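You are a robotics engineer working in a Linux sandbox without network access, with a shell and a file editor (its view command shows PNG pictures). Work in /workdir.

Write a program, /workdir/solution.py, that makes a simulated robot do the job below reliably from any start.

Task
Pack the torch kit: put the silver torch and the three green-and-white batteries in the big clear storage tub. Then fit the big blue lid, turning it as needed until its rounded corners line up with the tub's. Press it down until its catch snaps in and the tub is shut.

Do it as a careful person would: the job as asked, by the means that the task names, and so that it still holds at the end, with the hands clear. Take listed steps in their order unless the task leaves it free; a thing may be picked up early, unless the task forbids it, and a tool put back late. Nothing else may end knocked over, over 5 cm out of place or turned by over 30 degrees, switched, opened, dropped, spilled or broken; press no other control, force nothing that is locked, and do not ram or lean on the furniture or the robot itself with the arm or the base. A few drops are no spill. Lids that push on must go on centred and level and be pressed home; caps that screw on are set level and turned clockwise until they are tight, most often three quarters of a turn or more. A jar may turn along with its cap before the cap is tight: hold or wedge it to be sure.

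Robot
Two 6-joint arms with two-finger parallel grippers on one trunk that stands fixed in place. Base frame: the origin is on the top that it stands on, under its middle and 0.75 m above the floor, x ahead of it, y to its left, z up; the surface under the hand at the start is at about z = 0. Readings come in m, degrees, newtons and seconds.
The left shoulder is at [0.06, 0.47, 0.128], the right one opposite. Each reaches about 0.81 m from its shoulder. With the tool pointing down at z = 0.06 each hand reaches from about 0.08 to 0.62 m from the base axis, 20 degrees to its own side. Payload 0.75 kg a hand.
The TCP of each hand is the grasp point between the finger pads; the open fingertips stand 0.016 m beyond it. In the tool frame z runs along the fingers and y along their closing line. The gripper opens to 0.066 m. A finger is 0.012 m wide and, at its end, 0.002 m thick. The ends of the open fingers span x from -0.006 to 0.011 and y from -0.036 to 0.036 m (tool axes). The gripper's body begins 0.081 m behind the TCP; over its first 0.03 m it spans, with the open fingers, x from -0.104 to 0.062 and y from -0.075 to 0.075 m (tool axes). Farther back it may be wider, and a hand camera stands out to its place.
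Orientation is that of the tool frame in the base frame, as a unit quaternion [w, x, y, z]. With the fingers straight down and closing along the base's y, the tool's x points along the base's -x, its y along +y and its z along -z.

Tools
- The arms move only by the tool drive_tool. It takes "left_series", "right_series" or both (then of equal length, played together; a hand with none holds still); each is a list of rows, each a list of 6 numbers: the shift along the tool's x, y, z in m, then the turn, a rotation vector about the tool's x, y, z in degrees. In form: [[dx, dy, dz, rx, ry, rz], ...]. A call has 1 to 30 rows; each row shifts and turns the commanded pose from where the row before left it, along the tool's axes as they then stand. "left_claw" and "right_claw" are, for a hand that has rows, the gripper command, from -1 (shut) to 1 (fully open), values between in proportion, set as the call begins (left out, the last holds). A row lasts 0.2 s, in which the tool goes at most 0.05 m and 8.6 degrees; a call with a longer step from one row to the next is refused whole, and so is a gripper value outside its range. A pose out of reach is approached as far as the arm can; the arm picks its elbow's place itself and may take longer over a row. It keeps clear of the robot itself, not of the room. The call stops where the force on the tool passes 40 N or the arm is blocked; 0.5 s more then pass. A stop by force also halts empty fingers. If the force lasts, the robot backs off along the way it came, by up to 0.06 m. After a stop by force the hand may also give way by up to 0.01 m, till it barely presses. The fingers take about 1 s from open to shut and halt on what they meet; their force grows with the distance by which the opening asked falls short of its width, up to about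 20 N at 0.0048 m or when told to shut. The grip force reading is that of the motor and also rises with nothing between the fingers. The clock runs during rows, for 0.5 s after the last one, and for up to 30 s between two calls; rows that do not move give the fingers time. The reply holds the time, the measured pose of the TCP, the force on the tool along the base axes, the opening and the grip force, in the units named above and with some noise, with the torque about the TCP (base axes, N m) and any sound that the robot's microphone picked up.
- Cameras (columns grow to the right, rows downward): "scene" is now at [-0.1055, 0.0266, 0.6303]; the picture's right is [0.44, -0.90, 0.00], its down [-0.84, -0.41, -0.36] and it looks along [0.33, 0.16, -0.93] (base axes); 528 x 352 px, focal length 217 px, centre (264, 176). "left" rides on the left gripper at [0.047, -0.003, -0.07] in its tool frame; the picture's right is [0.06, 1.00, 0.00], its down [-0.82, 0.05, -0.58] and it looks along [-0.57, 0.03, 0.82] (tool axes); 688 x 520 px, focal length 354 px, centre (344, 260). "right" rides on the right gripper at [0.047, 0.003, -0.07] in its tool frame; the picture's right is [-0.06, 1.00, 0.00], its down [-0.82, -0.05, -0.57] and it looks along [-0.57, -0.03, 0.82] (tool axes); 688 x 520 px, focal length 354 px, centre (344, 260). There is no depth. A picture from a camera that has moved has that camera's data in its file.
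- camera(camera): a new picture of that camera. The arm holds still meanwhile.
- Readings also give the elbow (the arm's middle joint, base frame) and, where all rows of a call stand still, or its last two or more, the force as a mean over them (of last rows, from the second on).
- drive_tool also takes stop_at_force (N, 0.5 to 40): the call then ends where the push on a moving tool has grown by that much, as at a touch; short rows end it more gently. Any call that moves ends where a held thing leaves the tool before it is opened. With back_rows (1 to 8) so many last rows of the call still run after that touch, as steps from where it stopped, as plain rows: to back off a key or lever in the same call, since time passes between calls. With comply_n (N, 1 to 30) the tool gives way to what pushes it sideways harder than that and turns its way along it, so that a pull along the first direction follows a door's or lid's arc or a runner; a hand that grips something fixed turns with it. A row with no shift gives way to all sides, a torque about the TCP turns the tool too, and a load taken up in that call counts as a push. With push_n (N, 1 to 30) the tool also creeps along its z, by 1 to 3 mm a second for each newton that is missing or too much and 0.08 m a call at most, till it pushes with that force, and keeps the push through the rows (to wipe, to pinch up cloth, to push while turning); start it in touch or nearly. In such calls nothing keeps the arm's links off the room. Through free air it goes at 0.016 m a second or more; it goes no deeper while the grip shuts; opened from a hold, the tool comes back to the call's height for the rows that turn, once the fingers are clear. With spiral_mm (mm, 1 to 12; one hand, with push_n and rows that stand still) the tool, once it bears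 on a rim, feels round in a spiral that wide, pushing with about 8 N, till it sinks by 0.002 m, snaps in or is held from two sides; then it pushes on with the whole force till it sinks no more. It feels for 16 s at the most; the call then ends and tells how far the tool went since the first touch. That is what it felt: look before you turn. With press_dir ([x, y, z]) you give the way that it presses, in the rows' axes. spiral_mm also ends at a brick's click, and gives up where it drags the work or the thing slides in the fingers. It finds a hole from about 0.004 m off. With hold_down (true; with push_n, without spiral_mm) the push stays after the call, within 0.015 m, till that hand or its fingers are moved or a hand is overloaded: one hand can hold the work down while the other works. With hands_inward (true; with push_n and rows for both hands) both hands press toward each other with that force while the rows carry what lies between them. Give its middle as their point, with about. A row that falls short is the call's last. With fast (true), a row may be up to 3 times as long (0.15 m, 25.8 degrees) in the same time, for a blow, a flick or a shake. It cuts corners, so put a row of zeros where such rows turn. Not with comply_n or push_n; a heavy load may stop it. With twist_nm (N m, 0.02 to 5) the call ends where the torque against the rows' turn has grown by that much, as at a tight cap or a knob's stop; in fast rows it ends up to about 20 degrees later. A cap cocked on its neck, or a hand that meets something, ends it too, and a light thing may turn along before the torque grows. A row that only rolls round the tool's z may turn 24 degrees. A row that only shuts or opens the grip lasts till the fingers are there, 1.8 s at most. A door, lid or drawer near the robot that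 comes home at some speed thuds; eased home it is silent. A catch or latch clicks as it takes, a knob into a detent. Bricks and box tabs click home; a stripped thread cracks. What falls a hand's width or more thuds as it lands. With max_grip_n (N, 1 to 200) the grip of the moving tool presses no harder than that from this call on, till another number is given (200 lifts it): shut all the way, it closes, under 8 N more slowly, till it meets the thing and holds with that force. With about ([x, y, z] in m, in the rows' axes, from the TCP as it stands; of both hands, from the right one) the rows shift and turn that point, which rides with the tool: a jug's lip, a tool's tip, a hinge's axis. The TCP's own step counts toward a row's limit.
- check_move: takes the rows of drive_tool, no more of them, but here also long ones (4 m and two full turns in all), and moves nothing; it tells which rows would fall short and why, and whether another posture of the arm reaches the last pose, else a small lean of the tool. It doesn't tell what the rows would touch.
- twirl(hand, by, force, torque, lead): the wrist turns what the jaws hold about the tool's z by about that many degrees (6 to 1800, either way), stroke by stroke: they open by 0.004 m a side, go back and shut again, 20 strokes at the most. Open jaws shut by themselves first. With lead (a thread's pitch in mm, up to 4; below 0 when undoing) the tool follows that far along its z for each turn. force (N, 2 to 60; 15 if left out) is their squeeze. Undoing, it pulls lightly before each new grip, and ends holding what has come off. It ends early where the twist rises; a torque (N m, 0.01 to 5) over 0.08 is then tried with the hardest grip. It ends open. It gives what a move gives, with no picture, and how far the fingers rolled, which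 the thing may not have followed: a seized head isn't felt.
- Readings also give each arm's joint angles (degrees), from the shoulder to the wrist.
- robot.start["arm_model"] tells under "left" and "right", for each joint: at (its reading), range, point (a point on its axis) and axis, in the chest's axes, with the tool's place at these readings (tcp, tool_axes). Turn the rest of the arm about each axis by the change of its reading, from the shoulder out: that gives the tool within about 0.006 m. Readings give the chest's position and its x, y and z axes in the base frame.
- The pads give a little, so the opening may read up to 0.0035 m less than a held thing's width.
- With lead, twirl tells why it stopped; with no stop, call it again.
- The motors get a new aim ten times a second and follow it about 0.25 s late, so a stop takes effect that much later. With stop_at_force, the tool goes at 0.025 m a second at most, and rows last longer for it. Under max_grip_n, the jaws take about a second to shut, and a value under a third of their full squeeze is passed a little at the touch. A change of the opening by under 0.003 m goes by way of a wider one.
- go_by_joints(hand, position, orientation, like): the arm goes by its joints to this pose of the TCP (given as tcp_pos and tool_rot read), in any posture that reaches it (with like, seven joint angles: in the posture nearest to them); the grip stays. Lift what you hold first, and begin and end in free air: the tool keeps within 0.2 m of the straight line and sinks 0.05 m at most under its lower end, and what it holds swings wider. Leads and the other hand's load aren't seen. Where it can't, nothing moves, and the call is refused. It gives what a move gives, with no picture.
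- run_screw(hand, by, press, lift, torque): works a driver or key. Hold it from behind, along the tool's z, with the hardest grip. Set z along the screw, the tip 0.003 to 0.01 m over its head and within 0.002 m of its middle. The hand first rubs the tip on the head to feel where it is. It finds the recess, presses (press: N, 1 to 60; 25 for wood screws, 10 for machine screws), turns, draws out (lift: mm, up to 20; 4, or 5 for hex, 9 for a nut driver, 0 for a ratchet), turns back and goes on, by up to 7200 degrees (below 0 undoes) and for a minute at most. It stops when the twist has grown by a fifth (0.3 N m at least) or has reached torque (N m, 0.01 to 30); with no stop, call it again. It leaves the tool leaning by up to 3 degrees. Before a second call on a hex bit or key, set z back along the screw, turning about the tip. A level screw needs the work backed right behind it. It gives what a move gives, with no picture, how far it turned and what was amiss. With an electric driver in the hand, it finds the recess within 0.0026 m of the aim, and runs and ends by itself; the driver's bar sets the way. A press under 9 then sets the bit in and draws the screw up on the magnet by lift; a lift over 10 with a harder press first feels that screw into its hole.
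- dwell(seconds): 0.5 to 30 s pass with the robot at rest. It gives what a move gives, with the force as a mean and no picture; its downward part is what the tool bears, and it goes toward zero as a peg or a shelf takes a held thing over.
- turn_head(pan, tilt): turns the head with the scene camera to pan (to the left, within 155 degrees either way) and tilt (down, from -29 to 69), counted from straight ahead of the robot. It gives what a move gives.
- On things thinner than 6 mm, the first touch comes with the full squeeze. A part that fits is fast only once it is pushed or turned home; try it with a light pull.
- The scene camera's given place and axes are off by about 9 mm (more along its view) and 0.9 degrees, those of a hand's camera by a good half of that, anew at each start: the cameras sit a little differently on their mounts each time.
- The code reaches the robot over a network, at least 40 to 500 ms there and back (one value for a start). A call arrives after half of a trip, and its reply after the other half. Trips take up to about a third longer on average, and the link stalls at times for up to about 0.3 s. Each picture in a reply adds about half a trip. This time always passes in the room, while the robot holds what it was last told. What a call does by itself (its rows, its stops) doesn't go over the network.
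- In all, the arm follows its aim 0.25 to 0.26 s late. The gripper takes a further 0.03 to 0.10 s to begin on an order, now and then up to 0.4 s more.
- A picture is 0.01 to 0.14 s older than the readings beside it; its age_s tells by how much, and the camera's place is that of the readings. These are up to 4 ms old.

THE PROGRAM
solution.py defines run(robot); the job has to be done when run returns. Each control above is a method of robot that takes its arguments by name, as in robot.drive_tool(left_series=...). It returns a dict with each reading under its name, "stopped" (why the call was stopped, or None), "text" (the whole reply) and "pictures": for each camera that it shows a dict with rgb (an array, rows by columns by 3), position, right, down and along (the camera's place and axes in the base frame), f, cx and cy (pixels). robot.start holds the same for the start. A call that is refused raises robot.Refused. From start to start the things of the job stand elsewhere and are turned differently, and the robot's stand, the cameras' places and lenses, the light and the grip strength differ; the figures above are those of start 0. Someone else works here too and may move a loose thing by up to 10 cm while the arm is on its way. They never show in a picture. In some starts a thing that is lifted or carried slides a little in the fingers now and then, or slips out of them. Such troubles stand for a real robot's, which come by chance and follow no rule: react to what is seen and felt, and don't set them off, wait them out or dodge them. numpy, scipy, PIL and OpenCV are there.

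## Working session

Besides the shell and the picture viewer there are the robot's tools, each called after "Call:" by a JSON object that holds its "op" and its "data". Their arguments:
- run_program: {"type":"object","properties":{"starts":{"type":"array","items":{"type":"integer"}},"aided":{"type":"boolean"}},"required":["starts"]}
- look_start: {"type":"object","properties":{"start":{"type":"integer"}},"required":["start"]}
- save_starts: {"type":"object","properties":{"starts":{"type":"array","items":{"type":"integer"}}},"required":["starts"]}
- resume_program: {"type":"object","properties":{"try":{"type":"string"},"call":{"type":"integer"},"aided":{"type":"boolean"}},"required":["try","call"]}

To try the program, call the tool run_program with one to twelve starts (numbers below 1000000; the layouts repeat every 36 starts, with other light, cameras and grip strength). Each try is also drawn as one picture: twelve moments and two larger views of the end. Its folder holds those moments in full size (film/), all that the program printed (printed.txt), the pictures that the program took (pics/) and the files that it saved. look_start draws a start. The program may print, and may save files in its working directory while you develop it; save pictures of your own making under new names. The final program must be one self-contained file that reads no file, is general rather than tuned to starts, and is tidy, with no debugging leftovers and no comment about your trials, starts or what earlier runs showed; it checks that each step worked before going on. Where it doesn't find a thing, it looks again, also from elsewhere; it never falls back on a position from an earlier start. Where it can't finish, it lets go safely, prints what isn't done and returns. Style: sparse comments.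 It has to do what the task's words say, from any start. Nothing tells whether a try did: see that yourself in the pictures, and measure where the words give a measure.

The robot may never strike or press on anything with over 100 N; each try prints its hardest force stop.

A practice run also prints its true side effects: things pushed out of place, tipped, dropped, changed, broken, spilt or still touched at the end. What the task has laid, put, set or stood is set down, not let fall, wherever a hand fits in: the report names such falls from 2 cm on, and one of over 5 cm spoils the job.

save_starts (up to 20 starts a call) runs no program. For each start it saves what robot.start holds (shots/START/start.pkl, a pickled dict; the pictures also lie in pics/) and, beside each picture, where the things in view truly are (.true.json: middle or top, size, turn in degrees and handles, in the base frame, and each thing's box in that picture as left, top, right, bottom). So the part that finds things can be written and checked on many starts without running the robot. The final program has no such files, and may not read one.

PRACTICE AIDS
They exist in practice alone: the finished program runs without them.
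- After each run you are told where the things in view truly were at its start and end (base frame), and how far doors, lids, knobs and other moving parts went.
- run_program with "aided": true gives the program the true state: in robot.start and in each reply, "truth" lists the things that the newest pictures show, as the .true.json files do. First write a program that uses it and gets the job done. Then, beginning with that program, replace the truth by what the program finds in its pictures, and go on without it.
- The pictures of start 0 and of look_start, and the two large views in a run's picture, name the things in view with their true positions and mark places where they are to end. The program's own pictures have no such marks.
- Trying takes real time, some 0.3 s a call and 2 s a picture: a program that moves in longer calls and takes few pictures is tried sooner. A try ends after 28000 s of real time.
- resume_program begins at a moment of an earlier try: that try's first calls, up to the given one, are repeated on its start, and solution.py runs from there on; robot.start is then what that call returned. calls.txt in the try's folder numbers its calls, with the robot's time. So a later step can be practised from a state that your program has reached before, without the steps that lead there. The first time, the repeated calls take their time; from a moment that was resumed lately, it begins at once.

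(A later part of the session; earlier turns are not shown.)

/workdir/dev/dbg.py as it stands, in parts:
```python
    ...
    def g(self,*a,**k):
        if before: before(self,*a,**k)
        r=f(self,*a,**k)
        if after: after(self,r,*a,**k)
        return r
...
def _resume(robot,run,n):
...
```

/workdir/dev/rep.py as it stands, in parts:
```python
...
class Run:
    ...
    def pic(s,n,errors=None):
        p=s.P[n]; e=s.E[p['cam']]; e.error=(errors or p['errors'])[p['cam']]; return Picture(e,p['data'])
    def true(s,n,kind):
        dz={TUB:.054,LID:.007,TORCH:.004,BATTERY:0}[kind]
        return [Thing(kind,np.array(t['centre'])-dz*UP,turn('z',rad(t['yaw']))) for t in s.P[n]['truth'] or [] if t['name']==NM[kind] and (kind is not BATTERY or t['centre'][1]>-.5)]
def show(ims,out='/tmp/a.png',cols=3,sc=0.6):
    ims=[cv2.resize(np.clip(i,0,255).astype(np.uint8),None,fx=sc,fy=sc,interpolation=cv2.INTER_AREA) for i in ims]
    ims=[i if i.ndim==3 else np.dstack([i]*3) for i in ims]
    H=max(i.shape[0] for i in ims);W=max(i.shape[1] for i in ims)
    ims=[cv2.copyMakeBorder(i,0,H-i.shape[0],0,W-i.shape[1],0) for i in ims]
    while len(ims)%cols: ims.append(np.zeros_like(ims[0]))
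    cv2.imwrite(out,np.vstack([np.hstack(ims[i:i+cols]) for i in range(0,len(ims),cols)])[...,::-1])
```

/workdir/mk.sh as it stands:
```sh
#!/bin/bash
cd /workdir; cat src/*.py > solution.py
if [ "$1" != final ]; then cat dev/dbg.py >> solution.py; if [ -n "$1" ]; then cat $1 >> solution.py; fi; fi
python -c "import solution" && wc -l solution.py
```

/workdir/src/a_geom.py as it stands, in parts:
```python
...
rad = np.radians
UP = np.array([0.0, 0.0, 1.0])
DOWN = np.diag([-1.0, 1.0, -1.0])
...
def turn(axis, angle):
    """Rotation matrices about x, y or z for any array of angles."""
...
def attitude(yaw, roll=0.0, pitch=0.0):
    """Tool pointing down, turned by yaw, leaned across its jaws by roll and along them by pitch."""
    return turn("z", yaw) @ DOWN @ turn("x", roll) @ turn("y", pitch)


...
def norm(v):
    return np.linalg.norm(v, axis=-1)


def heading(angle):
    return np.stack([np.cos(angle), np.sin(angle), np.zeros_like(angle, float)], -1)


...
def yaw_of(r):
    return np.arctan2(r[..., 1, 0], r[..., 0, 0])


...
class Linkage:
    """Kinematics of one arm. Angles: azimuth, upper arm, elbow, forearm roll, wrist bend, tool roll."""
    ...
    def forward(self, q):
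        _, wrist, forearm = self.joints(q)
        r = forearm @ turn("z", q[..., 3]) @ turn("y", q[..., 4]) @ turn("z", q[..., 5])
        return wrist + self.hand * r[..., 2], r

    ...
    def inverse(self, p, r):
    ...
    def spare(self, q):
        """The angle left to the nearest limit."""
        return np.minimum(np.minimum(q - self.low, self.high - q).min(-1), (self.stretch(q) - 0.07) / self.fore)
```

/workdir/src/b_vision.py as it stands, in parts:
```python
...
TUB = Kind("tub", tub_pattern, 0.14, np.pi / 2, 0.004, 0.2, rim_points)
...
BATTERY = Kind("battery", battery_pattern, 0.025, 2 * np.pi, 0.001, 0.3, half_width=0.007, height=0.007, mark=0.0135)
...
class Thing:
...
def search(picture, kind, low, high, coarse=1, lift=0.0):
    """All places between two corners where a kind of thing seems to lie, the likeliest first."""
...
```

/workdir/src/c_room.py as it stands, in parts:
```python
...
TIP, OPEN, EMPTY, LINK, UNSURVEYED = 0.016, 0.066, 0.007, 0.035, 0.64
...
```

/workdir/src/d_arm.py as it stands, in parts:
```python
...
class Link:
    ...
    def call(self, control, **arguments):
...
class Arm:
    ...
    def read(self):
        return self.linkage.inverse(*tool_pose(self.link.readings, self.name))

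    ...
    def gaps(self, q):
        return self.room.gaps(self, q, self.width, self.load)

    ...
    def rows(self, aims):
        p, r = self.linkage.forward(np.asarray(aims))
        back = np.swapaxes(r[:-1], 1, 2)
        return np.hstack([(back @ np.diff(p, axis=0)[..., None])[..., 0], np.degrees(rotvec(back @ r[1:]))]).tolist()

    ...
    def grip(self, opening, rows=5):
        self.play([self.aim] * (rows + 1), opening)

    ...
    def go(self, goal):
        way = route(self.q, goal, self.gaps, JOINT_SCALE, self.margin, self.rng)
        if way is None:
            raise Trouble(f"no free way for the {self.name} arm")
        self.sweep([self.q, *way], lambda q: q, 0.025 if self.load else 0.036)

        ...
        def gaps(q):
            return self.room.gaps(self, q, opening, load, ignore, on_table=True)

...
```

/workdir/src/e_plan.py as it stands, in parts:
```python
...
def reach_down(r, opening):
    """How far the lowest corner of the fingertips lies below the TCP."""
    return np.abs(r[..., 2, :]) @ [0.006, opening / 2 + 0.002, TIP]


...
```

View /tmp/a.png

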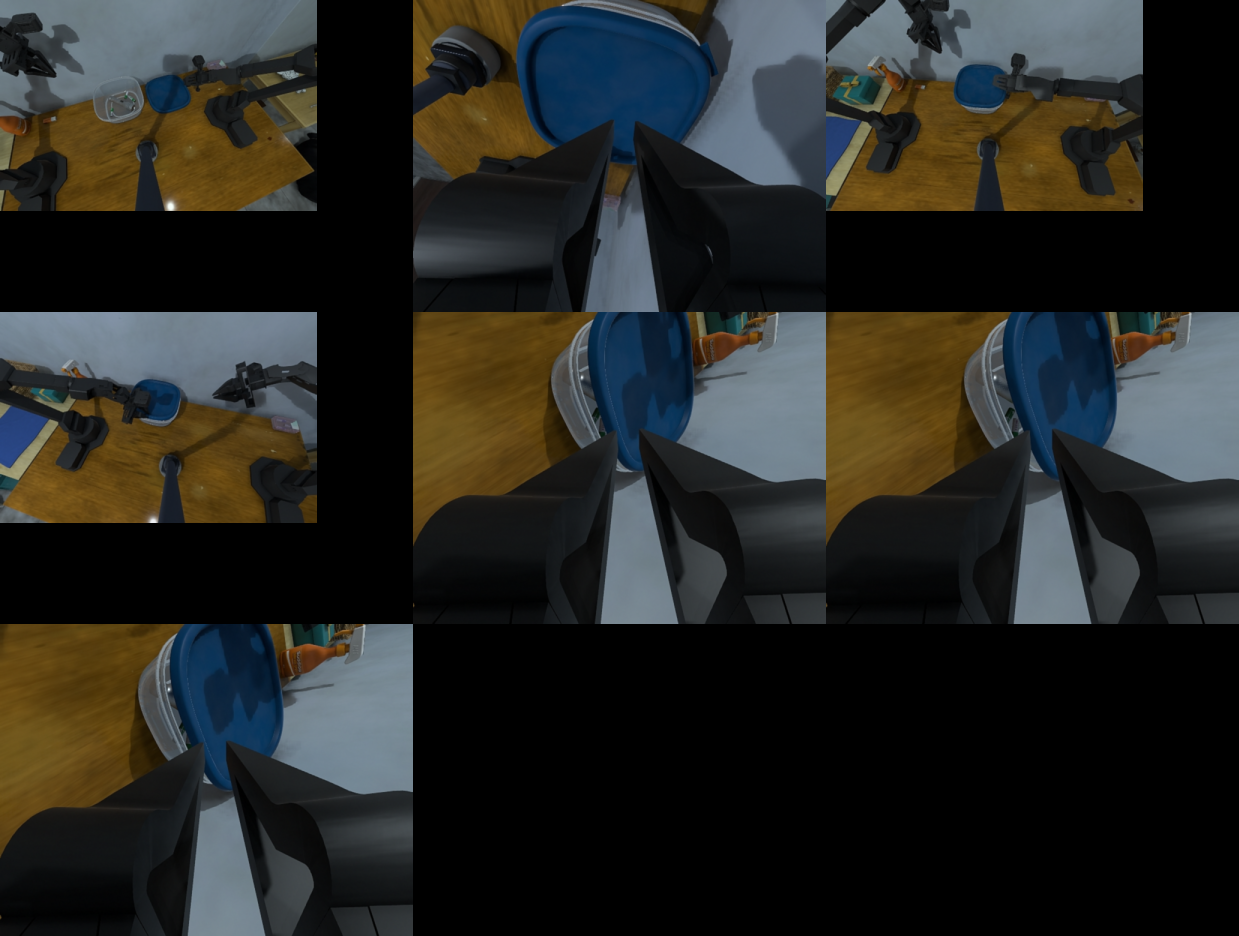

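```bash
cd /workdir && sed -n 140,156p runs/023_start13/calls.txt | cut -c1-250; cat dev/selfc3.py; cat > /tmp/v.py <<'E'
exec(open('dev/rep.py').read())
R=Run('023_start2')
last=None
for n in R.P:
    t=R.true(n,TUB)
    if t:
        k=tuple((t[0].p[:2]*1e3).round())
        if k!=last: print(n,k); last=k
for p in R.plays:
    if 162<p['n']<171 or 238<p['n']<246 or 108<p['n']<118 or 141<p['n']<151:
        K=R.K[p['arm']]; print(p['n'],p['o'],p['opening'],'aim',K.forward(p['aims'][-1]+p['err'][:6])[0]*1e3,'got',K.forward(p['after']+p['err'][:6])[0]*1e3,np.degrees(p['after']),p['F'],(p['stopped'] or '')[:30])
E
python /tmp/v.py
```

```text
140 308.6 s drive_tool
141 309.6 s drive_tool
142 311.6 s drive_tool
143 315.0 s drive_tool
144 316.8 s drive_tool
145 325.1 s drive_tool
146 326.1 s drive_tool
147 326.1 s camera
148 326.9 s check_move
149 326.9 s check_move
150 327.0 s check_move
151 327.1 s check_move
152 328.7 s dwell
153 329.5 s drive_tool
154 330.3 s drive_tool
155 331.9 s drive_tool
156 332.0 s camera
exec(open('dev/selfc2.py').read().split("def cyl")[0])
im=np.full((1100,1800,3),255,np.uint8); s=4000
for c,r,a in zip(C,Rr,az):
    rr=norm(c[:,:2])
    for j in range(len(r)):
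        if rr[j]-r[j]<0.15:
            col=(200,100,0) if j<28 else (0,0,255) if j in (42,43) else (0,160,0)
            cv2.circle(im,(int(rr[j]*s)-150,int(1000-c[j,2]*s)),int(r[j]*s),col,1)
for k in np.arange(0.04,0.2,0.02): cv2.line(im,(int(k*s)-150,0),(int(k*s)-150,1000),(150,150,150)); cv2.putText(im,'%d'%(k*1e3+.5),(int(k*s)-160,1020),0,.5,0)
for k in np.arange(0,0.26,0.02): cv2.line(im,(0,int(1000-k*s)),(640,int(1000-k*s)),(150,150,150)); cv2.putText(im,'%d'%(k*1e3+.5),(0,int(1000-k*s)),0,.5,0)
im[:,700:]=255
for n,(z0,z1) in enumerate(((0,0.012),(0.012,0.03),(0.03,0.055),(0.055,0.09))):
    o=np.array([950+(n%2)*550,275+(n//2)*550])
    for c,r in zip(C,Rr):
        for j in range(len(r)):
            if z0<c[j,2]<=z1 and norm(c[j,:2])-r[j]<0.135: cv2.circle(im,tuple((o+c[j,:2]*[2000,-2000]).astype(int)),int(r[j]*2000),(200,100,0),1)
    for k in (0.08,0.1,0.12): cv2.circle(im,tuple(o),int(k*2000),(0,0,255),1)
    cv2.putText(im,'z %g-%g'%(z0,z1),tuple(o-[50,0]),0,.6,0)
cv2.imwrite('dev/m.png',im)
4 (np.float64(290.0), np.float64(69.0))
89 (np.float64(294.0), np.float64(63.0))
120 (np.float64(294.0), np.float64(59.0))
153 (np.float64(294.0), np.float64(56.0))
110 {'stop_at_force': 20} None aim [269.1  91.4 104. ] got [270.7  88.5 102.3] [-63.5  34.9  71.    4.2  84.8 -52.3] [1.6, -4.1, 5.7] 
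111 {'stop_at_force': 20} None aim [273.1 101.6  44.1] got [273.6 101.4  37.3] [-62.7  37.8  79.6   5.   73.7 -52.8] [0.8, -2.8, 5.1] 
112 {'stop_at_force': 20} None aim [271.  103.3  30. ] got [271.9 103.6  24.6] [-62.6  38.6  80.9   4.9  71.7 -53.3] [1.7, -3.4, 6.1] 
113 {'stop_at_force': 13} None aim [271.1 103.1  21.1] got [271.8 103.5  24.4] [-62.8  38.4  81.3   5.2  71.3 -53.5] [-1.6, 1.8, 0.8] stopped in row 4 (left hand): 
114 {'stop_at_force': 13} None aim [272.8 104.3  21. ] got [272.  103.5  24.4] [-62.7  38.5  81.2   5.   71.3 -53.2] [0.8, -2.4, 2.4] stopped in row 3 (left hand): 
115 {} None aim [272.  103.5  24.4] got [272.  103.6  24.5] [-62.7  38.4  81.2   5.   71.3 -53.2] [3.7, -8.3, 2.8] 
116 {} 0.0251 aim [272.  103.5  24.4] got [273.8 104.8  25.8] [-62.4  38.2  81.3   5.1  71.4 -53. ] [4.5, -9.6, 4.0] 
117 {} None aim [263.   80.8 179.7] got [264.6  83.9 161.8] [-64.4  32.5  63.1   3.9  94.4 -51.5] [-0.9, 4.9, -8.5] 
144 {'stop_at_force': 20} None aim [327.5  44.3 107.5] got [326.4  42.6 105.3] [-62.8  29.8  81.1  15.5  52.3 -44.7] [0.4, -3.7, 5.5] 
145 {'stop_at_force': 20} None aim [351.2  29.   53.4] got [349.6  30.6  47.3] [-60.8  38.   80.   16.6  45.  -45.6] [-7.3, 11.2, 3.0] 
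146 {'stop_at_force': 20} None aim [358.4  25.3  39.6] got [356.9  26.4  33.2] [-60.3  40.3  79.1  17.4  43.2 -46.4] [-8.3, 14.3, 2.2] 
147 {'stop_at_force': 13} None aim [352.1  27.2  25.4] got [357.4  23.1  29.9] [-60.4  40.8  79.3  18.2  41.7 -47.2] [2.5, -2.9, 10.2] 
148 {} None aim [357.4  23.1  29.9] got [358.4  22.   28.1] [-60.5  41.2  79.   18.4  41.7 -47.5] [-7.7, 12.6, 7.2] 
149 {} 0.025 aim [357.4  23.1  29.9] got [359.2  22.1  26.6] [-60.5  41.4  78.9  18.8  41.7 -47.6] [-5.8, 10.7, 5.1] 
150 {} None aim [303.6  51.8 185.4] got [305.3  50.  162.4] [-64.7  23.6  79.   13.8  60.3 -44. ] [0.2, 0.6, -8.8] 
163 {'stop_at_force': 20} None aim [215.  449.   39.7] got [218.2 442.   45.9] [-29.1   1.2 133.8  13.7  69.5  87.4] [1.7, -0.4, 7.3] 
164 {} None aim [214.6 449.9  37.7] got [218.  442.1  45.7] [-29.1   1.2 133.9  13.7  69.5  87.4] [1.1, -1.3, 5.9] 
165 {} None aim [214.6 449.9  37.7] got [218.  442.4  45.3] [-29.    1.2 133.9  13.7  69.4  87.4] [0.6, -1.4, 6.6] 
166 {} None aim [214.6 449.9  37.7] got [217.8 442.5  45.2] [-29.    1.2 134.   13.7  69.4  87.4] [1.0, -2.2, 6.2] 
167 {} None aim [214.6 449.9  37.7] got [217.6 442.6  45.1] [-29.    1.2 134.   13.7  69.3  87.4] [0.6, -0.9, 6.1] 
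168 {'stop_at_force': 20} None aim [211.7 456.1  24.8] got [217.3 442.4  44.9] [-29.1   1.2 134.   13.8  69.4  87.3] [-0.4, -0.7, 5.7] 
169 {'stop_at_force': 13} None aim [210.6 458.5  16.8] got [216.9 442.7  44.5] [-29.2   1.3 134.1  13.8  69.3  87.2] [-1.0, -0.4, 4.6] 
170 {} None aim [216.9 442.7  44.5] got [219.5 432.3  65.1] [-30.8   0.3 130.2  12.1  75.7  87.7] [1.1, 1.4, -9.5] 
239 {'stop_at_force': 20} None aim [215.1 450.5  39.5] got [216.2 450.2  40.7] [-10.    4.7 130.5  -0.4  71.1 109.7] [2.7, -1.5, 6.7] 
240 {} None aim [214.  449.4  37.5] got [215.8 449.3  37.8] [-10.6   5.  130.9  -0.2  70.3 109.2] [3.0, 1.1, 7.2] 
241 {'stop_at_force': 20} None aim [208.4 452.8  24.5] got [210.8 451.4  24.3] [-10.4   6.4 133.    0.1  66.7 109.5] [2.4, -0.6, 7.7] 
242 {'stop_at_force': 13} None aim [206.2 453.5  16.6] got [210.4 451.4  23.5] [-10.6   6.6 133.1   0.3  66.5 109.2] [-2.6, -1.3, 0.7] stopped in row 3 (left hand): 
243 {'stop_at_force': 13} None aim [205.9 452.3  16.5] got [210.4 451.4  23.5] [-10.5   6.6 133.1   0.2  66.5 109.3] [1.3, 0.4, -0.9] stopped in row 4 (left hand): 
244 {} None aim [210.4 451.4  23.5] got [208.6 451.9  24.5] [-10.4   6.6 133.    0.1  67.1 109.2] [-4.8, 0.5, -0.1] 
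245 {} 0.021 aim [210.4 451.4  23.5] got [208.8 452.2  24.5] [-10.3   6.6 133.    0.1  67.1 109.1] [-3.8, 0.3, 0.5] 
```

```bash
cd /workdir && cat dev/selfc.py dev/selfc2.py; grep -l check_move dev/*.py; ls runs; grep -h -m3 -i "short" runs/*/printed.txt | cut -c1-600 | head -8
```

```text
import pickle,re,collections
exec(open('src/a_geom.py').read())
np.set_printoptions(precision=3, suppress=True, linewidth=200)
S=pickle.load(open('shots/6/start.pkl','rb')); D=pickle.load(open('runs/016_start6/self.pkl','rb'))
K=Linkage(S['arm_model']['left'],np.array(S['chest position']))
rec=[]
for tag,op,qs,t in D:
    m=re.search(r'\(row (\d+): (.*?); short by ([\d.]+) m',t)
    rec.append((tag,op,qs,int(m[1])-1 if m else None,m[2] if m else t[:20],float(m[3]) if m else 0))
if __name__=='__main__':
  print(collections.Counter((r[0],r[4]) for r in rec))
  print('free failures')
  for r in rec:
    if r[0]=='free' and r[3] is not None:
        q=r[2][r[3]]; p,R=K.forward(q); print(r[4][:22],np.degrees(q).round(),p,'r %.3f'%norm((p-K.shoulder)[:2]),R[:,2],r[5])
exec(open('dev/selfc.py').read().split("if __name__")[0])
FINGER = np.array([(0.004, 0.001, 0.013, 0.003), (0.006, 0.003, 0.004, 0.004), (0.008, 0.005, -0.008, 0.006),
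                   (0.010, 0.007, -0.022, 0.008), (0.012, 0.009, -0.038, 0.011), (0.014, 0.012, -0.056, 0.014),
                   (0.009, 0.012, -0.074, 0.013)])
PALM = np.array([(x, y, -0.095, 0.018) for x in (-0.014, 0.01) for y in np.linspace(-0.063, 0.063, 5)]
                + [(x, y, z, r) for x, z, r in ((-0.068, -0.135, 0.021), (-0.097, -0.124, 0.025)) for y in (-0.008, 0.008)]
                + [(0.051, 0, -0.092, 0.014), (0.03, 0, -0.095, 0.012), (-0.01, 0, -0.128, 0.036), (0, 0, -0.17, 0.036), (0, 0, -0.2, 0.042)])
def hand(op): return np.vstack([(FINGER+[0,op/2+0.001,0,0])*[a,b,1,1] for a in (-1,1) for b in (-1,1)]+[PALM])
B=[]
for tag,op,qs,k,why,short in rec:
    if tag=='base' and k is not None and k>=6:
        p,R=K.forward(qs[k]); u=(p-K.shoulder)*[1,1,0]; u/=norm(u); p=p+u*short
        H=hand(op); B.append((H[:,:3]@R.T+p-K.shoulder*[1,1,0],H[:,3],np.arctan2(u[1],u[0]),p,R,K.inverse(p,R),op))
C=np.array([b[0] for b in B]); Rr=np.array([b[1] for b in B]); az=np.array([b[2] for b in B]); Q=np.array([b[5] for b in B]); P=np.array([b[3] for b in B])
def cyl(C,r,z0,z1,cx=0,cy=0):
    d=np.stack([norm(C[...,:2]-[cx,cy])-r,abs(C[...,2]-(z0+z1)/2)-(z1-z0)/2],-1); return norm(np.maximum(d,0))+np.minimum(d.max(-1),0)
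def box(C,hx,hy,z0,z1,rr,cx=0):
    d=np.stack([abs(C[...,0]-cx)-hx,abs(C[...,1])-hy,abs(C[...,2]-(z0+z1)/2)-(z1-z0)/2],-1); return norm(np.maximum(d,0))+np.minimum(d.max(-1),0)-rr
low=P[:,2]<0.03
def report(nm,f,x0):
    o=optimize.least_squares(lambda x:(f(x)-Rr).min(-1)[low]*1e3,x0,loss='soft_l1',x_scale=0.01); r=o.fun
    print(nm,o.x,'cost %.0f'%o.cost,np.percentile(r,[1,5,25,50,75,95,99]).round(1)); return o.x,(f(o.x)-Rr)
x,d=report('cyl',lambda x:cyl(C,*x[:3])-x[3],[0.09,0.04,0.1,0.01])
report('cyl0',lambda x:cyl(C,x[0],-1,x[1])-x[2],[0.09,0.1,0.01])
x2,d2=report('cyloff',lambda x:cyl(C,*x[:3],x[4],x[5])-x[3],[0.09,0.04,0.1,0.01,0,0])
report('box',lambda x:box(C,*x),[0.07,0.07,0.04,0.1,0.02,0])
report('sph',lambda x:norm(C-[x[2],0,x[0]])-x[1],[0.06,0.1,0])
Cw=np.einsum('nkj,nji->nki',C,turn('z',Q[:,0]))
report('boxrot',lambda x:box(Cw,*x),[0.07,0.07,0.04,0.1,0.02,0])
for dd in (d,d2):
  r=dd.min(-1)*1e3; k=dd.argmin(-1)
  for a in range(-140,45,20):
    m=low&(az>rad(a))&(az<=rad(a+20)); print(a,m.sum(),np.percentile(r[m],[10,50,90]).round(1))
  for j in np.unique(k): m=(k==j); print('sphere',j,hand(0.03)[j],m.sum(),np.percentile(r[m],[10,50,90]).round(1),'z',np.median(C[m,j,2]).round(3)) if m.sum()>5 else 0
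dev/e1.py
dev/e10.py
dev/e11.py
dev/e2.py
003_start1
004_start1
006_start1
007_start1
008_start2
009_start2
010_start2
011_start1
012_start2
013_start2
014_start2
015_start6
016_start6
017_start2
018_start2
019_start2
019_start6
020_start6
021_start6
022_start6
023_start13
023_start2
023_start7
0.08 -90 0 0 left hand would fall short: row 6, 7, 8, 9 (row 6: the arm would meet the robot's body; short by 0.02 m and 0.0 degrees; no clear posture reaches the last pose from here)
0.08 0 0 0 left hand would fall short: row 5, 6, 7, 8, 9 (row 5: the arm would meet the robot's body; short by 0.017 m and 0.0 degrees; no clear posture reaches the last pose from here)
0.08 -90 20 0 left hand would fall short: row 5, 6, 7, 8, 9 (row 5: the arm would meet the robot's body; short by 0.004 m and 0.0 degrees; no clear posture reaches the last pose from here)
left hand would fall short: row 19, 20, 21, 22, 23, 24, 25, 26, 27, 28 (row 19: the arm would meet the robot's body; short by 0.008 m and 0.0 degrees; no clear posture reaches the last pose from here)
left hand would fall short: row 12, 13, 14, 15, 16, 17, 18, 19, 20, 21, 22, 23, 24, 25, 26, 27, 28 (row 12: the arm would meet the robot's body; short by 0.005 m and 0.0 degrees; no clear posture reaches the last pose from here)
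left hand would fall short: row 21, 22, 23, 24, 25, 26, 27, 28 (row 21: the arm would meet the robot's body; short by 0.005 m and 0.0 degrees; no clear posture reaches the last pose from here)
Not done: the right arm fell short
[ 16.5   14 #3] drive trouble the right arm fell short aim [ -0.2 -33.7 100.4  -0.2 108.3  -0.3] read [ -3.5 -33.9 100.3   0.8 107.8  -2.8] rows 17 pos [ 184.4 -474.7  303.7]
```

```bash
cd /workdir && cat > dev/x3.py <<'E'
def RESUME(robot):
    global BASE
    job=_resume(robot,'023_start13',147); arm=job.arms[0]; room=job.room; rng=np.random.default_rng(0)
    room.things=[]; room.clutter=[]; room.tub=None; room.lid=None
    arm.go(rad([-40,-10,110,0,80,0])); arm.eye.error[:]=0
    BASE=((0.06,-1,0.18),)
    B=[(47,389,8),(-1,387,116),(96,374,59),(160,449,52),(140,388,37),(153,427,67),(160,411,169),(159,415,160),(147,410,29),(154,421,37),(81,384,-94),(196,455,-127),(172,544,29),(106,358,18)]
    out=[]
    for opening,width,twists in ((0.026,0.014,(0,)),(0.066,0.05,(90,))):
      arm.grip(opening,6)
      for b in B:
        th=Thing(BATTERY,np.array([b[0],b[1],7])/1e3,turn('z',rad(b[2]))); N=6000
        flip=rng.integers(0,2,N)*np.pi; roll=rad(rng.uniform(-40,40,N))*(1 if width<.03 else 0.2); pitch=rad(rng.uniform(-70,70,N)); off=rng.uniform(-.02,.02,N)*(width<.03)
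        r=attitude(yaw_of(th.r)+rad(twists[0])+flip,roll,pitch)
        depth=(0.007-reach_down(r,width+0.007))/-r[:,2,2]; p=th.p+off[:,None]*th.r[:,0]+depth[:,None]*r[...,2]
        q=arm.linkage.inverse(p,r); g=room.gaps(arm,q,opening,on_table=True)
        ok=np.flatnonzero((arm.linkage.spare(q)>-0.06)&(g[:,1:].min(1)>0.0))[:96 if width<.03 else 32]
        ok=ok[np.argsort(q[ok,5])]; good=0
        for part in np.array_split(ok,max(1,len(ok)//8+(len(ok)%8>0))):
            if not len(part): continue
            path=[arm.read]
            for i in part:
                u=(p[i]-arm.linkage.shoulder)*[1,1,0]; u/=norm(u)
                e=arm.linkage.inverse(p[i]+0.07*u+0.03*UP,r[i])
                if len(path)==1: path+=list(np.linspace(arm.read,e,5)[1:-1])
                path+=[e,q[i],e]
            try: t=job.link.call('check_move',left_series=arm.rows(np.array(path)))['text']
            except Trouble as e: print(e); continue
            m=re.search(r'short: row ([\d, ]+)',t); bad=set(int(x) for x in m[1].replace(',',' ').split()) if m else set()
            for k,i in enumerate(part):
                row=3+3*k+2; out.append(dict(b=b,opening=opening,q=q[i],roll=roll[i],pitch=pitch[i],off=off[i],flip=flip[i],ok=row not in bad,entry=row-1 not in bad,text=t)); good+=row not in bad
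        print(opening,b,len(ok),good)
    _pk.dump(out,open('self.pkl','wb'))
E
./mk.sh dev/x3.py
```

```text
1696 solution.py
```

Call:
{"op": "resume_program", "data": {"try": "023_start13", "call": 147, "aided": true}}

```text
start 13: the program ran to its end; ended at 380 s after 223 calls; force stops 0; side effects: none; picture: runs/024_start13/film.png
truly, at the start (base frame, m): torch middle [0.173, 0.197, 0.022], turned 13.0 degrees; clear storage tub middle [0.185, 0.02, 0.054], turned -90.0 degrees; battery middle [0.041, 0.272, 0.007], turned 18.0 degrees; battery middle [0.153, 0.427, 0.007], turned 67.0 degrees; battery middle [0.282, 0.308, 0.007], turned -100.0 degrees; surface spray bottle trigger middle [0.294, 0.57, 0.18], turned to -0.0 degrees (shut 0.0, open 20.0); surface spray bottle middle [0.325, 0.57, 0.112], turned 0.0 degrees; blue tub lid middle [0.185, -0.27, 0.007], turned -90.0 degrees; eraser middle [0.235, 0.4, 0.006], turned -90.0 degrees; gift box lid middle [0.26, 0.77, 0.087], turned -84.0 degrees; gift box middle [0.26, 0.77, 0.039], turned -84.0 degrees
truly, at the end (base frame, m): torch middle [0.18, 0.007, 0.026], turned 135.0 degrees; clear storage tub middle [0.183, 0.018, 0.054], turned -89.0 degrees; battery middle [0.134, -0.028, 0.011], turned -45.0 degrees; battery middle [0.153, 0.427, 0.007], turned 67.0 degrees; battery middle [0.24, 0.058, 0.011], turned -89.0 degrees; eraser middle [0.235, 0.4, 0.006], turned -90.0 degrees; surface spray bottle trigger middle [0.294, 0.57, 0.18], turned to -0.0 degrees (shut 0.0, open 20.0); surface spray bottle middle [0.325, 0.57, 0.112], turned 0.0 degrees; battery middle [0.344, -0.588, 0.011], turned -90.0 degrees; blue tub lid middle [0.185, -0.27, 0.007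], turned -90.0 degrees; pink battery box lid middle [0.37, -0.61, 0.028], turned to -0.0 degrees (shut 0.0, open 110.0); pink battery box middle [0.37, -0.61, 0.011], turned -90.0 degrees; battery middle [0.369, -0.635, 0.011], turned -93.0 degrees; battery middle [0.396, -0.598, 0.011], turned -89.0 degrees
truly, parts that move: surface spray bottle trigger turns from 0 (shut) to 20 (open) degrees: -0 at the start, -0 to -0 on the way, -0 at the end; pink battery box lid turns from 0 (shut) to 110 (open) degrees: -0 at the start, -0 to -0 on the way, -0 at the end
0.026 (47, 389, 8) 96 0
0.026 (-1, 387, 116) 96 2
0.026 (96, 374, 59) 96 15
0.026 (160, 449, 52) 96 2
0.026 (140, 388, 37) 96 1
0.026 (153, 427, 67) 96 0
0.026 (160, 411, 169) 96 45
0.026 (159, 415, 160) 96 43
0.026 (147, 410, 29) 96 0
0.026 (154, 421, 37) 96 1
0.026 (81, 384, -94) 96 14
0.026 (196, 455, -127) 96 52
0.026 (172, 544, 29) 96 57
0.026 (106, 358, 18) 96 40
0.066 (47, 389, 8) 32 0
0.066 (-1, 387, 116) 32 0
0.066 (96, 374, 59) 32 0
0.066 (160, 449, 52) 32 0
0.066 (140, 388, 37) 32 27
0.066 (153, 427, 67) 32 11
0.066 (160, 411, 169) 32 0
0.066 (159, 415, 160) 32 0
0.066 (147, 410, 29) 32 1
0.066 (154, 421, 37) 32 0
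0.066 (81, 384, -94) 0 0
0.066 (196, 455, -127) 32 24
0.066 (172, 544, 29) 32 0
0.066 (106, 358, 18) 32 29
[362.0  771 #370] end
```

```bash
cd /workdir && python dev/selfc2.py 2>&1 | cut -c1-200 | head -60; cat > /tmp/v.py <<'E'
exec(open('dev/rep.py').read())
R=Run('023_start13'); ns=[n for n in R.P if R.P[n]['cam']=='left' and n>100]; print(ns)
show([R.pic(n).rgb*1.8 for n in (116,147,156,165)],sc=0.9,cols=2)
E
python /tmp/v.py
```

```text
cyl [ 0.157 -0.001  0.134 -0.042] cost 1158 [-12.1  -9.5  -3.7   0.    2.7   6.2  10.6]
cyl0 [ 0.407  0.397 -0.298] cost 1891 [-14.9 -11.5  -5.   -0.1   4.9  10.7  14.4]
cyloff [ 0.178 -0.019  0.151 -0.059 -0.003  0.006] cost 981 [-9.4 -7.3 -2.8  0.1  2.4  6.3  9.2]
box [ 0.03   0.02   0.072  0.036  0.089 -0.003] cost 1025 [-9.7 -6.5 -2.7  0.   2.8  7.1  8.9]
sph [0.052 0.113 0.   ] cost 1876 [-22.3 -13.4  -4.7   0.1   4.2   9.5  15.1]
boxrot [ 0.167  0.124 -0.055  0.189 -0.097  0.044] cost 1124 [-11.8  -8.4  -3.3   0.1   2.6   6.3  11.1]
-140 36 [-1.4  1.4 11.3]
-120 45 [-6.1 -0.4  2.9]
-100 37 [-10.5  -5.4   1.3]
-80 32 [-10.9  -4.9  -1.1]
-60 54 [-7.1 -0.4  4.4]
-40 43 [-3.8  0.9  4. ]
-20 39 [-6.2 -0.5  3. ]
0 42 [-4.  -0.4  5. ]
20 50 [-1.3  3.5  6.5]
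40 9 [-0.   4.2  6.7]
sphere 0 [-0.004 -0.017  0.013  0.003] 6 [-8.5  1.   9.6] z 0.073
sphere 2 [-0.008 -0.021 -0.008  0.006] 7 [-6.2  2.9  5.9] z 0.042
sphere 3 [-0.01  -0.023 -0.022  0.008] 19 [-7.4 -2.4  1.6] z 0.044
sphere 5 [-0.014 -0.028 -0.056  0.014] 14 [-6.6 -0.1  5.7] z 0.08
sphere 7 [-0.004  0.017  0.013  0.003] 10 [-2.9  0.3 20.4] z 0.091
sphere 9 [-0.008  0.021 -0.008  0.006] 13 [-4.3 -1.2  0.9] z 0.042
sphere 10 [-0.01   0.023 -0.022  0.008] 10 [-3.2  0.3  3.3] z 0.038
sphere 12 [-0.014  0.028 -0.056  0.014] 19 [-10.7   1.    5. ] z 0.077
sphere 14 [ 0.004 -0.017  0.013  0.003] 7 [-0.5  2.8  9.3] z 0.083
sphere 16 [ 0.008 -0.021 -0.008  0.006] 22 [-5.   1.6 11.6] z 0.036
sphere 17 [ 0.01  -0.023 -0.022  0.008] 49 [-4.7 -0.9  3.1] z 0.04
sphere 18 [ 0.012 -0.025 -0.038  0.011] 14 [-7.6 -3.   0.6] z 0.044
sphere 19 [ 0.014 -0.028 -0.056  0.014] 35 [-5.5 -0.2  4.6] z 0.077
sphere 21 [0.004 0.017 0.013 0.003] 13 [-5.8  1.8  6.5] z 0.089
sphere 22 [0.006 0.019 0.004 0.004] 8 [-2.1  2.1  5.2] z 0.043
sphere 23 [ 0.008  0.021 -0.008  0.006] 34 [-3.7  2.6  4.1] z 0.036
sphere 24 [ 0.01   0.023 -0.022  0.008] 53 [-7.1  0.2  3.9] z 0.039
sphere 25 [ 0.012  0.025 -0.038  0.011] 16 [-9.7 -3.2  4. ] z 0.051
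sphere 26 [ 0.014  0.028 -0.056  0.014] 38 [-9.9  0.4  5.3] z 0.076
sphere 33 [ 0.01  -0.063 -0.095  0.018] 17 [-5.7 -0.1  6.3] z 0.108
sphere 37 [ 0.01   0.063 -0.095  0.018] 12 [-6.9  0.1  4.3] z 0.104
sphere 42 [ 0.051  0.    -0.092  0.014] 6 [-1.7  2.3 22.2] z 0.109
-140 36 [-1.5  1.7  9.2]
-120 45 [-4.4  0.3  3.1]
-100 37 [-7.7 -2.5  2.4]
-80 32 [-8.2 -2.7  0.7]
-60 54 [-5.2  2.   6.4]
-40 43 [-3.   2.8  5.5]
-20 39 [-6.2 -0.2  4.5]
0 42 [-4.  -1.3  2.9]
20 50 [-3.8 -0.3  3.2]
40 9 [-2.7  0.2  1.8]
sphere 0 [-0.004 -0.017  0.013  0.003] 7 [-7.3  3.5  9.3] z 0.07
sphere 2 [-0.008 -0.021 -0.008  0.006] 9 [-7.9 -4.7  4.6] z 0.042
sphere 3 [-0.01  -0.023 -0.022  0.008] 17 [-5.5 -0.5  2.9] z 0.043
sphere 5 [-0.014 -0.028 -0.056  0.014] 14 [-3.8  0.9  4.8] z 0.082
sphere 7 [-0.004  0.017  0.013  0.003] 11 [-2.  -0.5 21.1] z 0.093
sphere 9 [-0.008  0.021 -0.008  0.006] 13 [-4.5 -2.5  0.7] z 0.042
sphere 10 [-0.01   0.023 -0.022  0.008] 10 [-1.9 -0.4  2.7] z 0.038
sphere 12 [-0.014  0.028 -0.056  0.014] 17 [-8.  -0.9  4.3] z 0.079
sphere 14 [ 0.004 -0.017  0.013  0.003] 7 [-1.7  2.  10.5] z 0.081
sphere 15 [ 0.006 -0.019  0.004  0.004] 6 [-5.   0.9  3.2] z 0.039
sphere 16 [ 0.008 -0.021 -0.008  0.006] 31 [-5.3  1.3  4.3] z 0.035
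sphere 17 [ 0.01  -0.023 -0.022  0.008] 39 [-3.3 -0.1  3. ] z 0.039
[105, 116, 119, 134, 147, 156, 165, 174, 182, 192]
```

View /tmp/a.png

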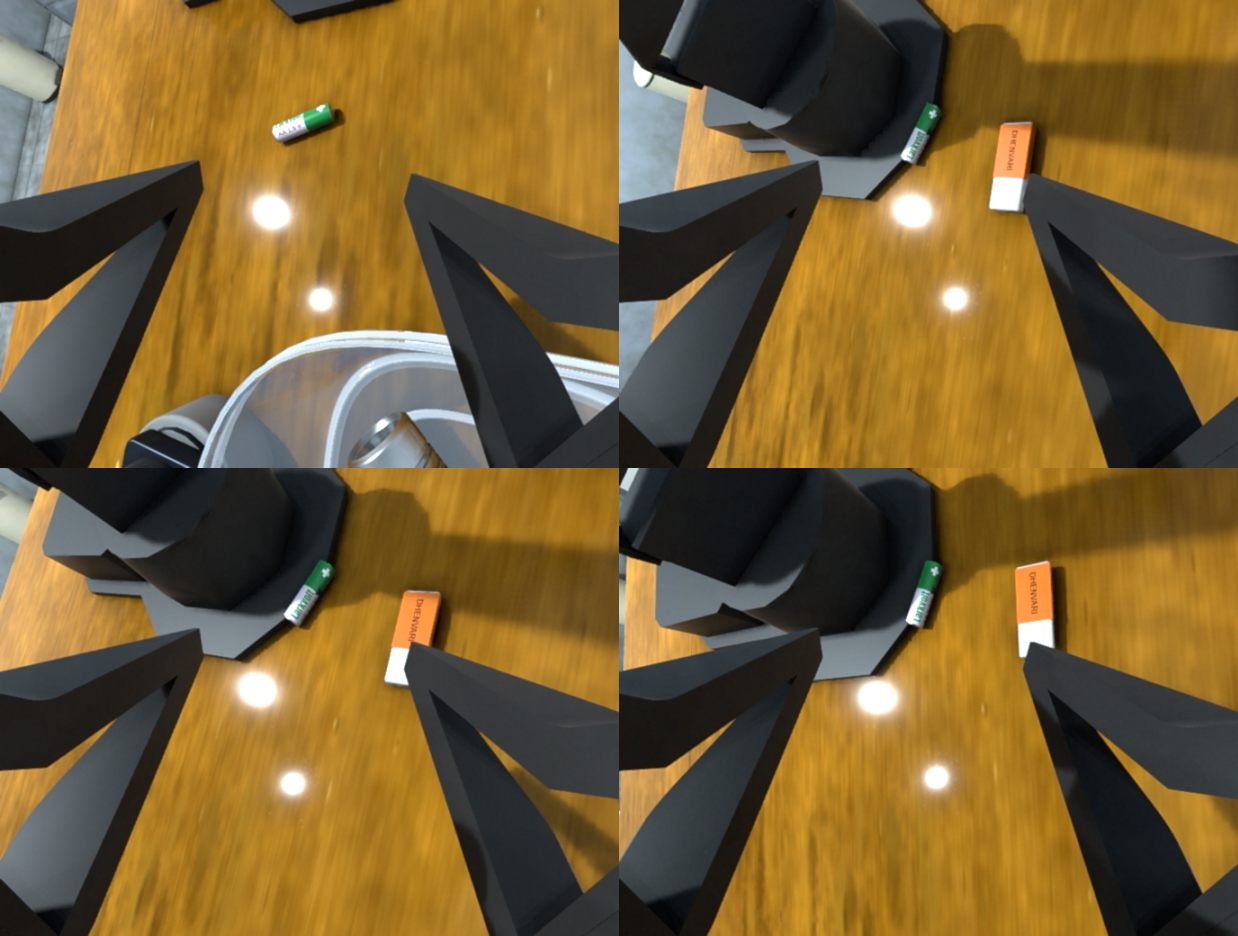

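```bash
cd /workdir && cat > dev/x4.py <<'E'
def RESUME(robot):
    global BASE
    job=_resume(robot,'023_start13',147); arm=job.arms[0]; room=job.room; rng=np.random.default_rng(0)
    room.things=[]; room.clutter=[]; room.tub=None; room.lid=None
    arm.go(rad([-40,-10,110,0,80,0])); arm.eye.error[:]=0
    BASE=((0.03,-1,0.18),); out=[]; K=arm.linkage
    for opening,count in ((0.002,130),(0.026,150),(0.066,60)):
      arm.grip(opening,6); n=0
      while n<count:
        az=rad(rng.uniform(-130,40)); u=heading(az); lean=rad(rng.uniform(15,65)); way=az+rng.normal(0,rad(25)); spin=rng.uniform(-np.pi,np.pi)
        r=turn('z',way)@turn('y',lean)@turn('z',spin)@DOWN
        z=reach_down(r,opening)+rng.choice([0,0,0.008]); tip=-TIP*r[:,2]*[1,1,0]
        ps=K.shoulder*[1,1,0]+np.arange(0.15,0.04,-0.005)[:,None]*u+z*UP+tip
        q=K.inverse(ps,r); g=room.gaps(arm,q[:13],opening,on_table=True)
        if (K.spare(q[:13]).min()<-0.04) or g[:,2].min()<0.002: continue
        qs=np.vstack([np.linspace(arm.read,q[0],7)[1:-1],q])
        try: t=job.link.call('check_move',left_series=arm.rows(np.vstack([arm.read,qs])))['text']
        except Trouble as e: print(e); continue
        out.append(('base',opening,qs,t)); n+=1
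    _pk.dump(out,open('self.pkl','wb'))
E
./mk.sh dev/x4.py
```

```text
1683 solution.py
```

Call:
{"op": "resume_program", "data": {"try": "023_start13", "call": 147, "aided": true}}

```text
start 13: the program ran to its end; ended at 367 s after 344 calls; force stops 0; side effects: none; picture: runs/025_start13/film.png
truly, at the start (base frame, m): torch middle [0.173, 0.197, 0.022], turned 13.0 degrees; clear storage tub middle [0.185, 0.02, 0.054], turned -90.0 degrees; battery middle [0.041, 0.272, 0.007], turned 18.0 degrees; battery middle [0.153, 0.427, 0.007], turned 67.0 degrees; battery middle [0.282, 0.308, 0.007], turned -100.0 degrees; surface spray bottle trigger middle [0.294, 0.57, 0.18], turned to -0.0 degrees (shut 0.0, open 20.0); surface spray bottle middle [0.325, 0.57, 0.112], turned 0.0 degrees; blue tub lid middle [0.185, -0.27, 0.007], turned -90.0 degrees; eraser middle [0.235, 0.4, 0.006], turned -90.0 degrees; gift box lid middle [0.26, 0.77, 0.087], turned -84.0 degrees; gift box middle [0.26, 0.77, 0.039], turned -84.0 degrees
truly, at the end (base frame, m): torch middle [0.18, 0.007, 0.026], turned 135.0 degrees; clear storage tub middle [0.183, 0.018, 0.054], turned -89.0 degrees; battery middle [0.134, -0.028, 0.011], turned -45.0 degrees; battery middle [0.153, 0.427, 0.007], turned 67.0 degrees; battery middle [0.24, 0.058, 0.011], turned -89.0 degrees; eraser middle [0.235, 0.4, 0.006], turned -90.0 degrees; surface spray bottle trigger middle [0.294, 0.57, 0.18], turned to -0.0 degrees (shut 0.0, open 20.0); surface spray bottle middle [0.325, 0.57, 0.112], turned 0.0 degrees; battery middle [0.344, -0.588, 0.011], turned -90.0 degrees; blue tub lid middle [0.185, -0.27, 0.007], turned -90.0 degrees; pink battery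 box lid middle [0.37, -0.61, 0.028], turned to -0.0 degrees (shut 0.0, open 110.0); pink battery box middle [0.37, -0.61, 0.011], turned -90.0 degrees; battery middle [0.369, -0.635, 0.011], turned -93.0 degrees; battery middle [0.396, -0.598, 0.011], turned -89.0 degrees
truly, parts that move: surface spray bottle trigger turns from 0 (shut) to 20 (open) degrees: -0 at the start, -0 to -0 on the way, -0 at the end; pink battery box lid turns from 0 (shut) to 110 (open) degrees: -0 at the start, -0 to -0 on the way, -0 at the end
[361.9  282 #491] end
```

```bash
cd /workdir && cat > dev/sc4.py <<'E'
import pickle,re,collections
exec(open('src/a_geom.py').read())
np.set_printoptions(precision=3, suppress=True, linewidth=200)
def load(run,start):
    S=pickle.load(open(f'runs/{run}/dbg.pkl','rb'))['start'] if start is None else pickle.load(open(f'shots/{start}/start.pkl','rb')); K=Linkage(S['arm_model']['left'],np.array(S['chest position'])); out=[]
    for tag,op,qs,t in pickle.load(open(f'runs/{run}/self.pkl','rb')):
        m=re.search(r'\(row (\d+): (.*?); short by ([\d.]+) m',t)
        if tag!='base' or not m or int(m[1])<7: continue
        k=int(m[1])-1; p,R=K.forward(qs[k]); u=(p-K.shoulder)*[1,1,0]; u/=norm(u); p=p+u*float(m[3])
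        out.append(dict(op=op,p=p-K.shoulder*[1,1,0],R=R,q=K.inverse(p,R),why=m[2],short=float(m[3]),u=u))
    return out
B=load('025_start13',None); B0=load('016_start6',6)
if __name__=='__main__':
  print(len(B),collections.Counter(b['why'] for b in B))
  for op in (0.002,0.026,0.066):
    rows=[]
    for b in B:
        if b['op']!=op: continue
        tip=b['p']+TIP*b['R'][:,2] if 0 else b['p']+0.016*b['R'][:,2]; R=b['R']; u=b['u']
        rows.append((norm(tip[:2])*1e3,tip[2]*1e3,np.degrees(np.arctan2(u[1],u[0])),np.degrees(np.arctan2(-R[:,2]@u,-R[2,2])),np.degrees(np.arcsin(R[:,2]@np.cross(UP,u))),np.degrees(b['q'][5]),np.degrees(b['q'][4]),b['short']*1e3,'body' in b['why']))
    rows=np.array(sorted(rows)); print(op,len(rows),'r z az lean side q6 q5 short body'); print(rows[:14].round().astype(int)); print('...'); print(rows[14::12].round().astype(int))
E
python dev/sc4.py
```

```text
329 Counter({"the arm would meet the robot's body": 329})
0.002 127 r z az lean side q6 q5 short body
[[  94   13  -82   53    9  148   81    4    1]
 [  96    5  -73   43  -12   35   74    6    1]
 [  97    5   -2   50   21  136   78    7    1]
 [  97    6    9   60    5  167   84    7    1]
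 [  99    5   -1   47  -13  127   77    4    1]
 [  99    4  -79   36    2  136   70    4    1]
 [ 100   12    2   54   12 -104   82    5    1]
 [ 100    6 -129   58    8 -163   83    5    1]
 [ 101    4  -65   45    3  -57   75    6    1]
 [ 103    4   -6   48   -7  -69   77    8    1]
 [ 104   12  -77   32  -18    5   71    4    1]
 [ 104    4 -102   48    9   64   77    4    1]
 [ 104    5   -6   43    3   20   75    4    1]
 [ 104    4   -7   39    2  149   72    4    1]]
...
[[ 105   13  -93   49   30 -129   81    5    1]
 [ 108    5  -14   48   15 -166   78    8    1]
 [ 110    5 -119   44   20   52   77    5    1]
 [ 111   12 -109   46   17  125   79    6    1]
 [ 113    4  -60   32   13   34   68    8    1]
 [ 116   10   30   50  -18   86   81    6    1]
 [ 117    3  -21   25    3 -172   63    7    1]
 [ 120    3   15   22   -4 -152   62    5    1]
 [ 124    2  -65   17    7   38   59    9    1]
 [ 130   10 -109   18    8 -141   62    5    1]]
0.026 147 r z az lean side q6 q5 short body
[[ 102    9  -21   54   11  162   82    7    1]
 [ 102   17  -76   45    9  157   79    7    1]
 [ 104   12   -9   62  -24 -151   87    4    1]
 [ 105   11  -84   36   23  125   73    5    1]
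 [ 105    9  -58   41  -20 -152   75    5    1]
 [ 105    6  -86   23   12  -25   64    5    1]
 [ 105    9 -102   55   -2 -162   83    5    1]
 [ 105   11  -68   57    1  149   84    5    1]
 [ 106   16   16   57   15  171   86    6    1]
 [ 106   20  -77   60  -10 -144   88    6    1]
 [ 106   19    1   60   -4 -154   88    6    1]
 [ 106   12  -85   48    3  128   79    6    1]
 [ 107   17  -18   50   11  158   82    7    1]
 [ 107    8 -122   48    4  162   78    7    1]]
...
[[ 107   13  -82   35   -2 -170   72    7    1]
 [ 113    5  -38   28   10  171   66    8    1]
 [ 115   13 -122   56    6 -130   85    5    1]
 [ 117   17    0   32   -8 -118   71    7    1]
 [ 120   10  -64   37  -18  109   74    5    1]
 [ 122    6    5   33  -11  -23   70    7    1]
 [ 124   17   13   36   -3  130   74    4    1]
 [ 126   18  -46   35   21 -106   75    6    1]
 [ 128    6 -127   25   12  162   65    3    1]
 [ 131    4  -55   17    4 -142   59    6    1]
 [ 136    4    0   14    8 -116   57    6    1]
 [ 143    4  -35   15    6 -116   58    3    1]]
0.066 55 r z az lean side q6 q5 short body
[[  96   11  -72   45   -9 -167   76    6    1]
 [ 100   26  -67   54  -37 -140   86    5    1]
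 [ 100   13 -123   60   12  166   86    5    1]
 [ 105   16   20   50  -21 -162   82    5    1]
 [ 108   17  -96   45   -4  -13   79    3    1]
 [ 109   10  -56   24   16  -15   66    4    1]
 [ 112   22  -53   47   24  146   82    7    1]
 [ 112   14 -129   53    0 -161   83    7    1]
 [ 113   15   -1   43  -25   17   78    8    1]
 [ 115   17  -58   20   -4   32   65    5    1]
 [ 115    7  -50   33   -2  168   70    5    1]
 [ 116   37  -77   60   10  121   92    6    1]
 [ 117    5    1   30    7 -170   68    7    1]
 [ 118   21  -97   43  -23   37   80    3    1]]
...
[[120  11  32  16   0 174  61   5   1]
 [128  27 -84  55  13  60  89   3   1]
 [138  13 -56  34 -13 142  73   3   1]
 [148  13 -90  21   4 103  64   8   1]]
```

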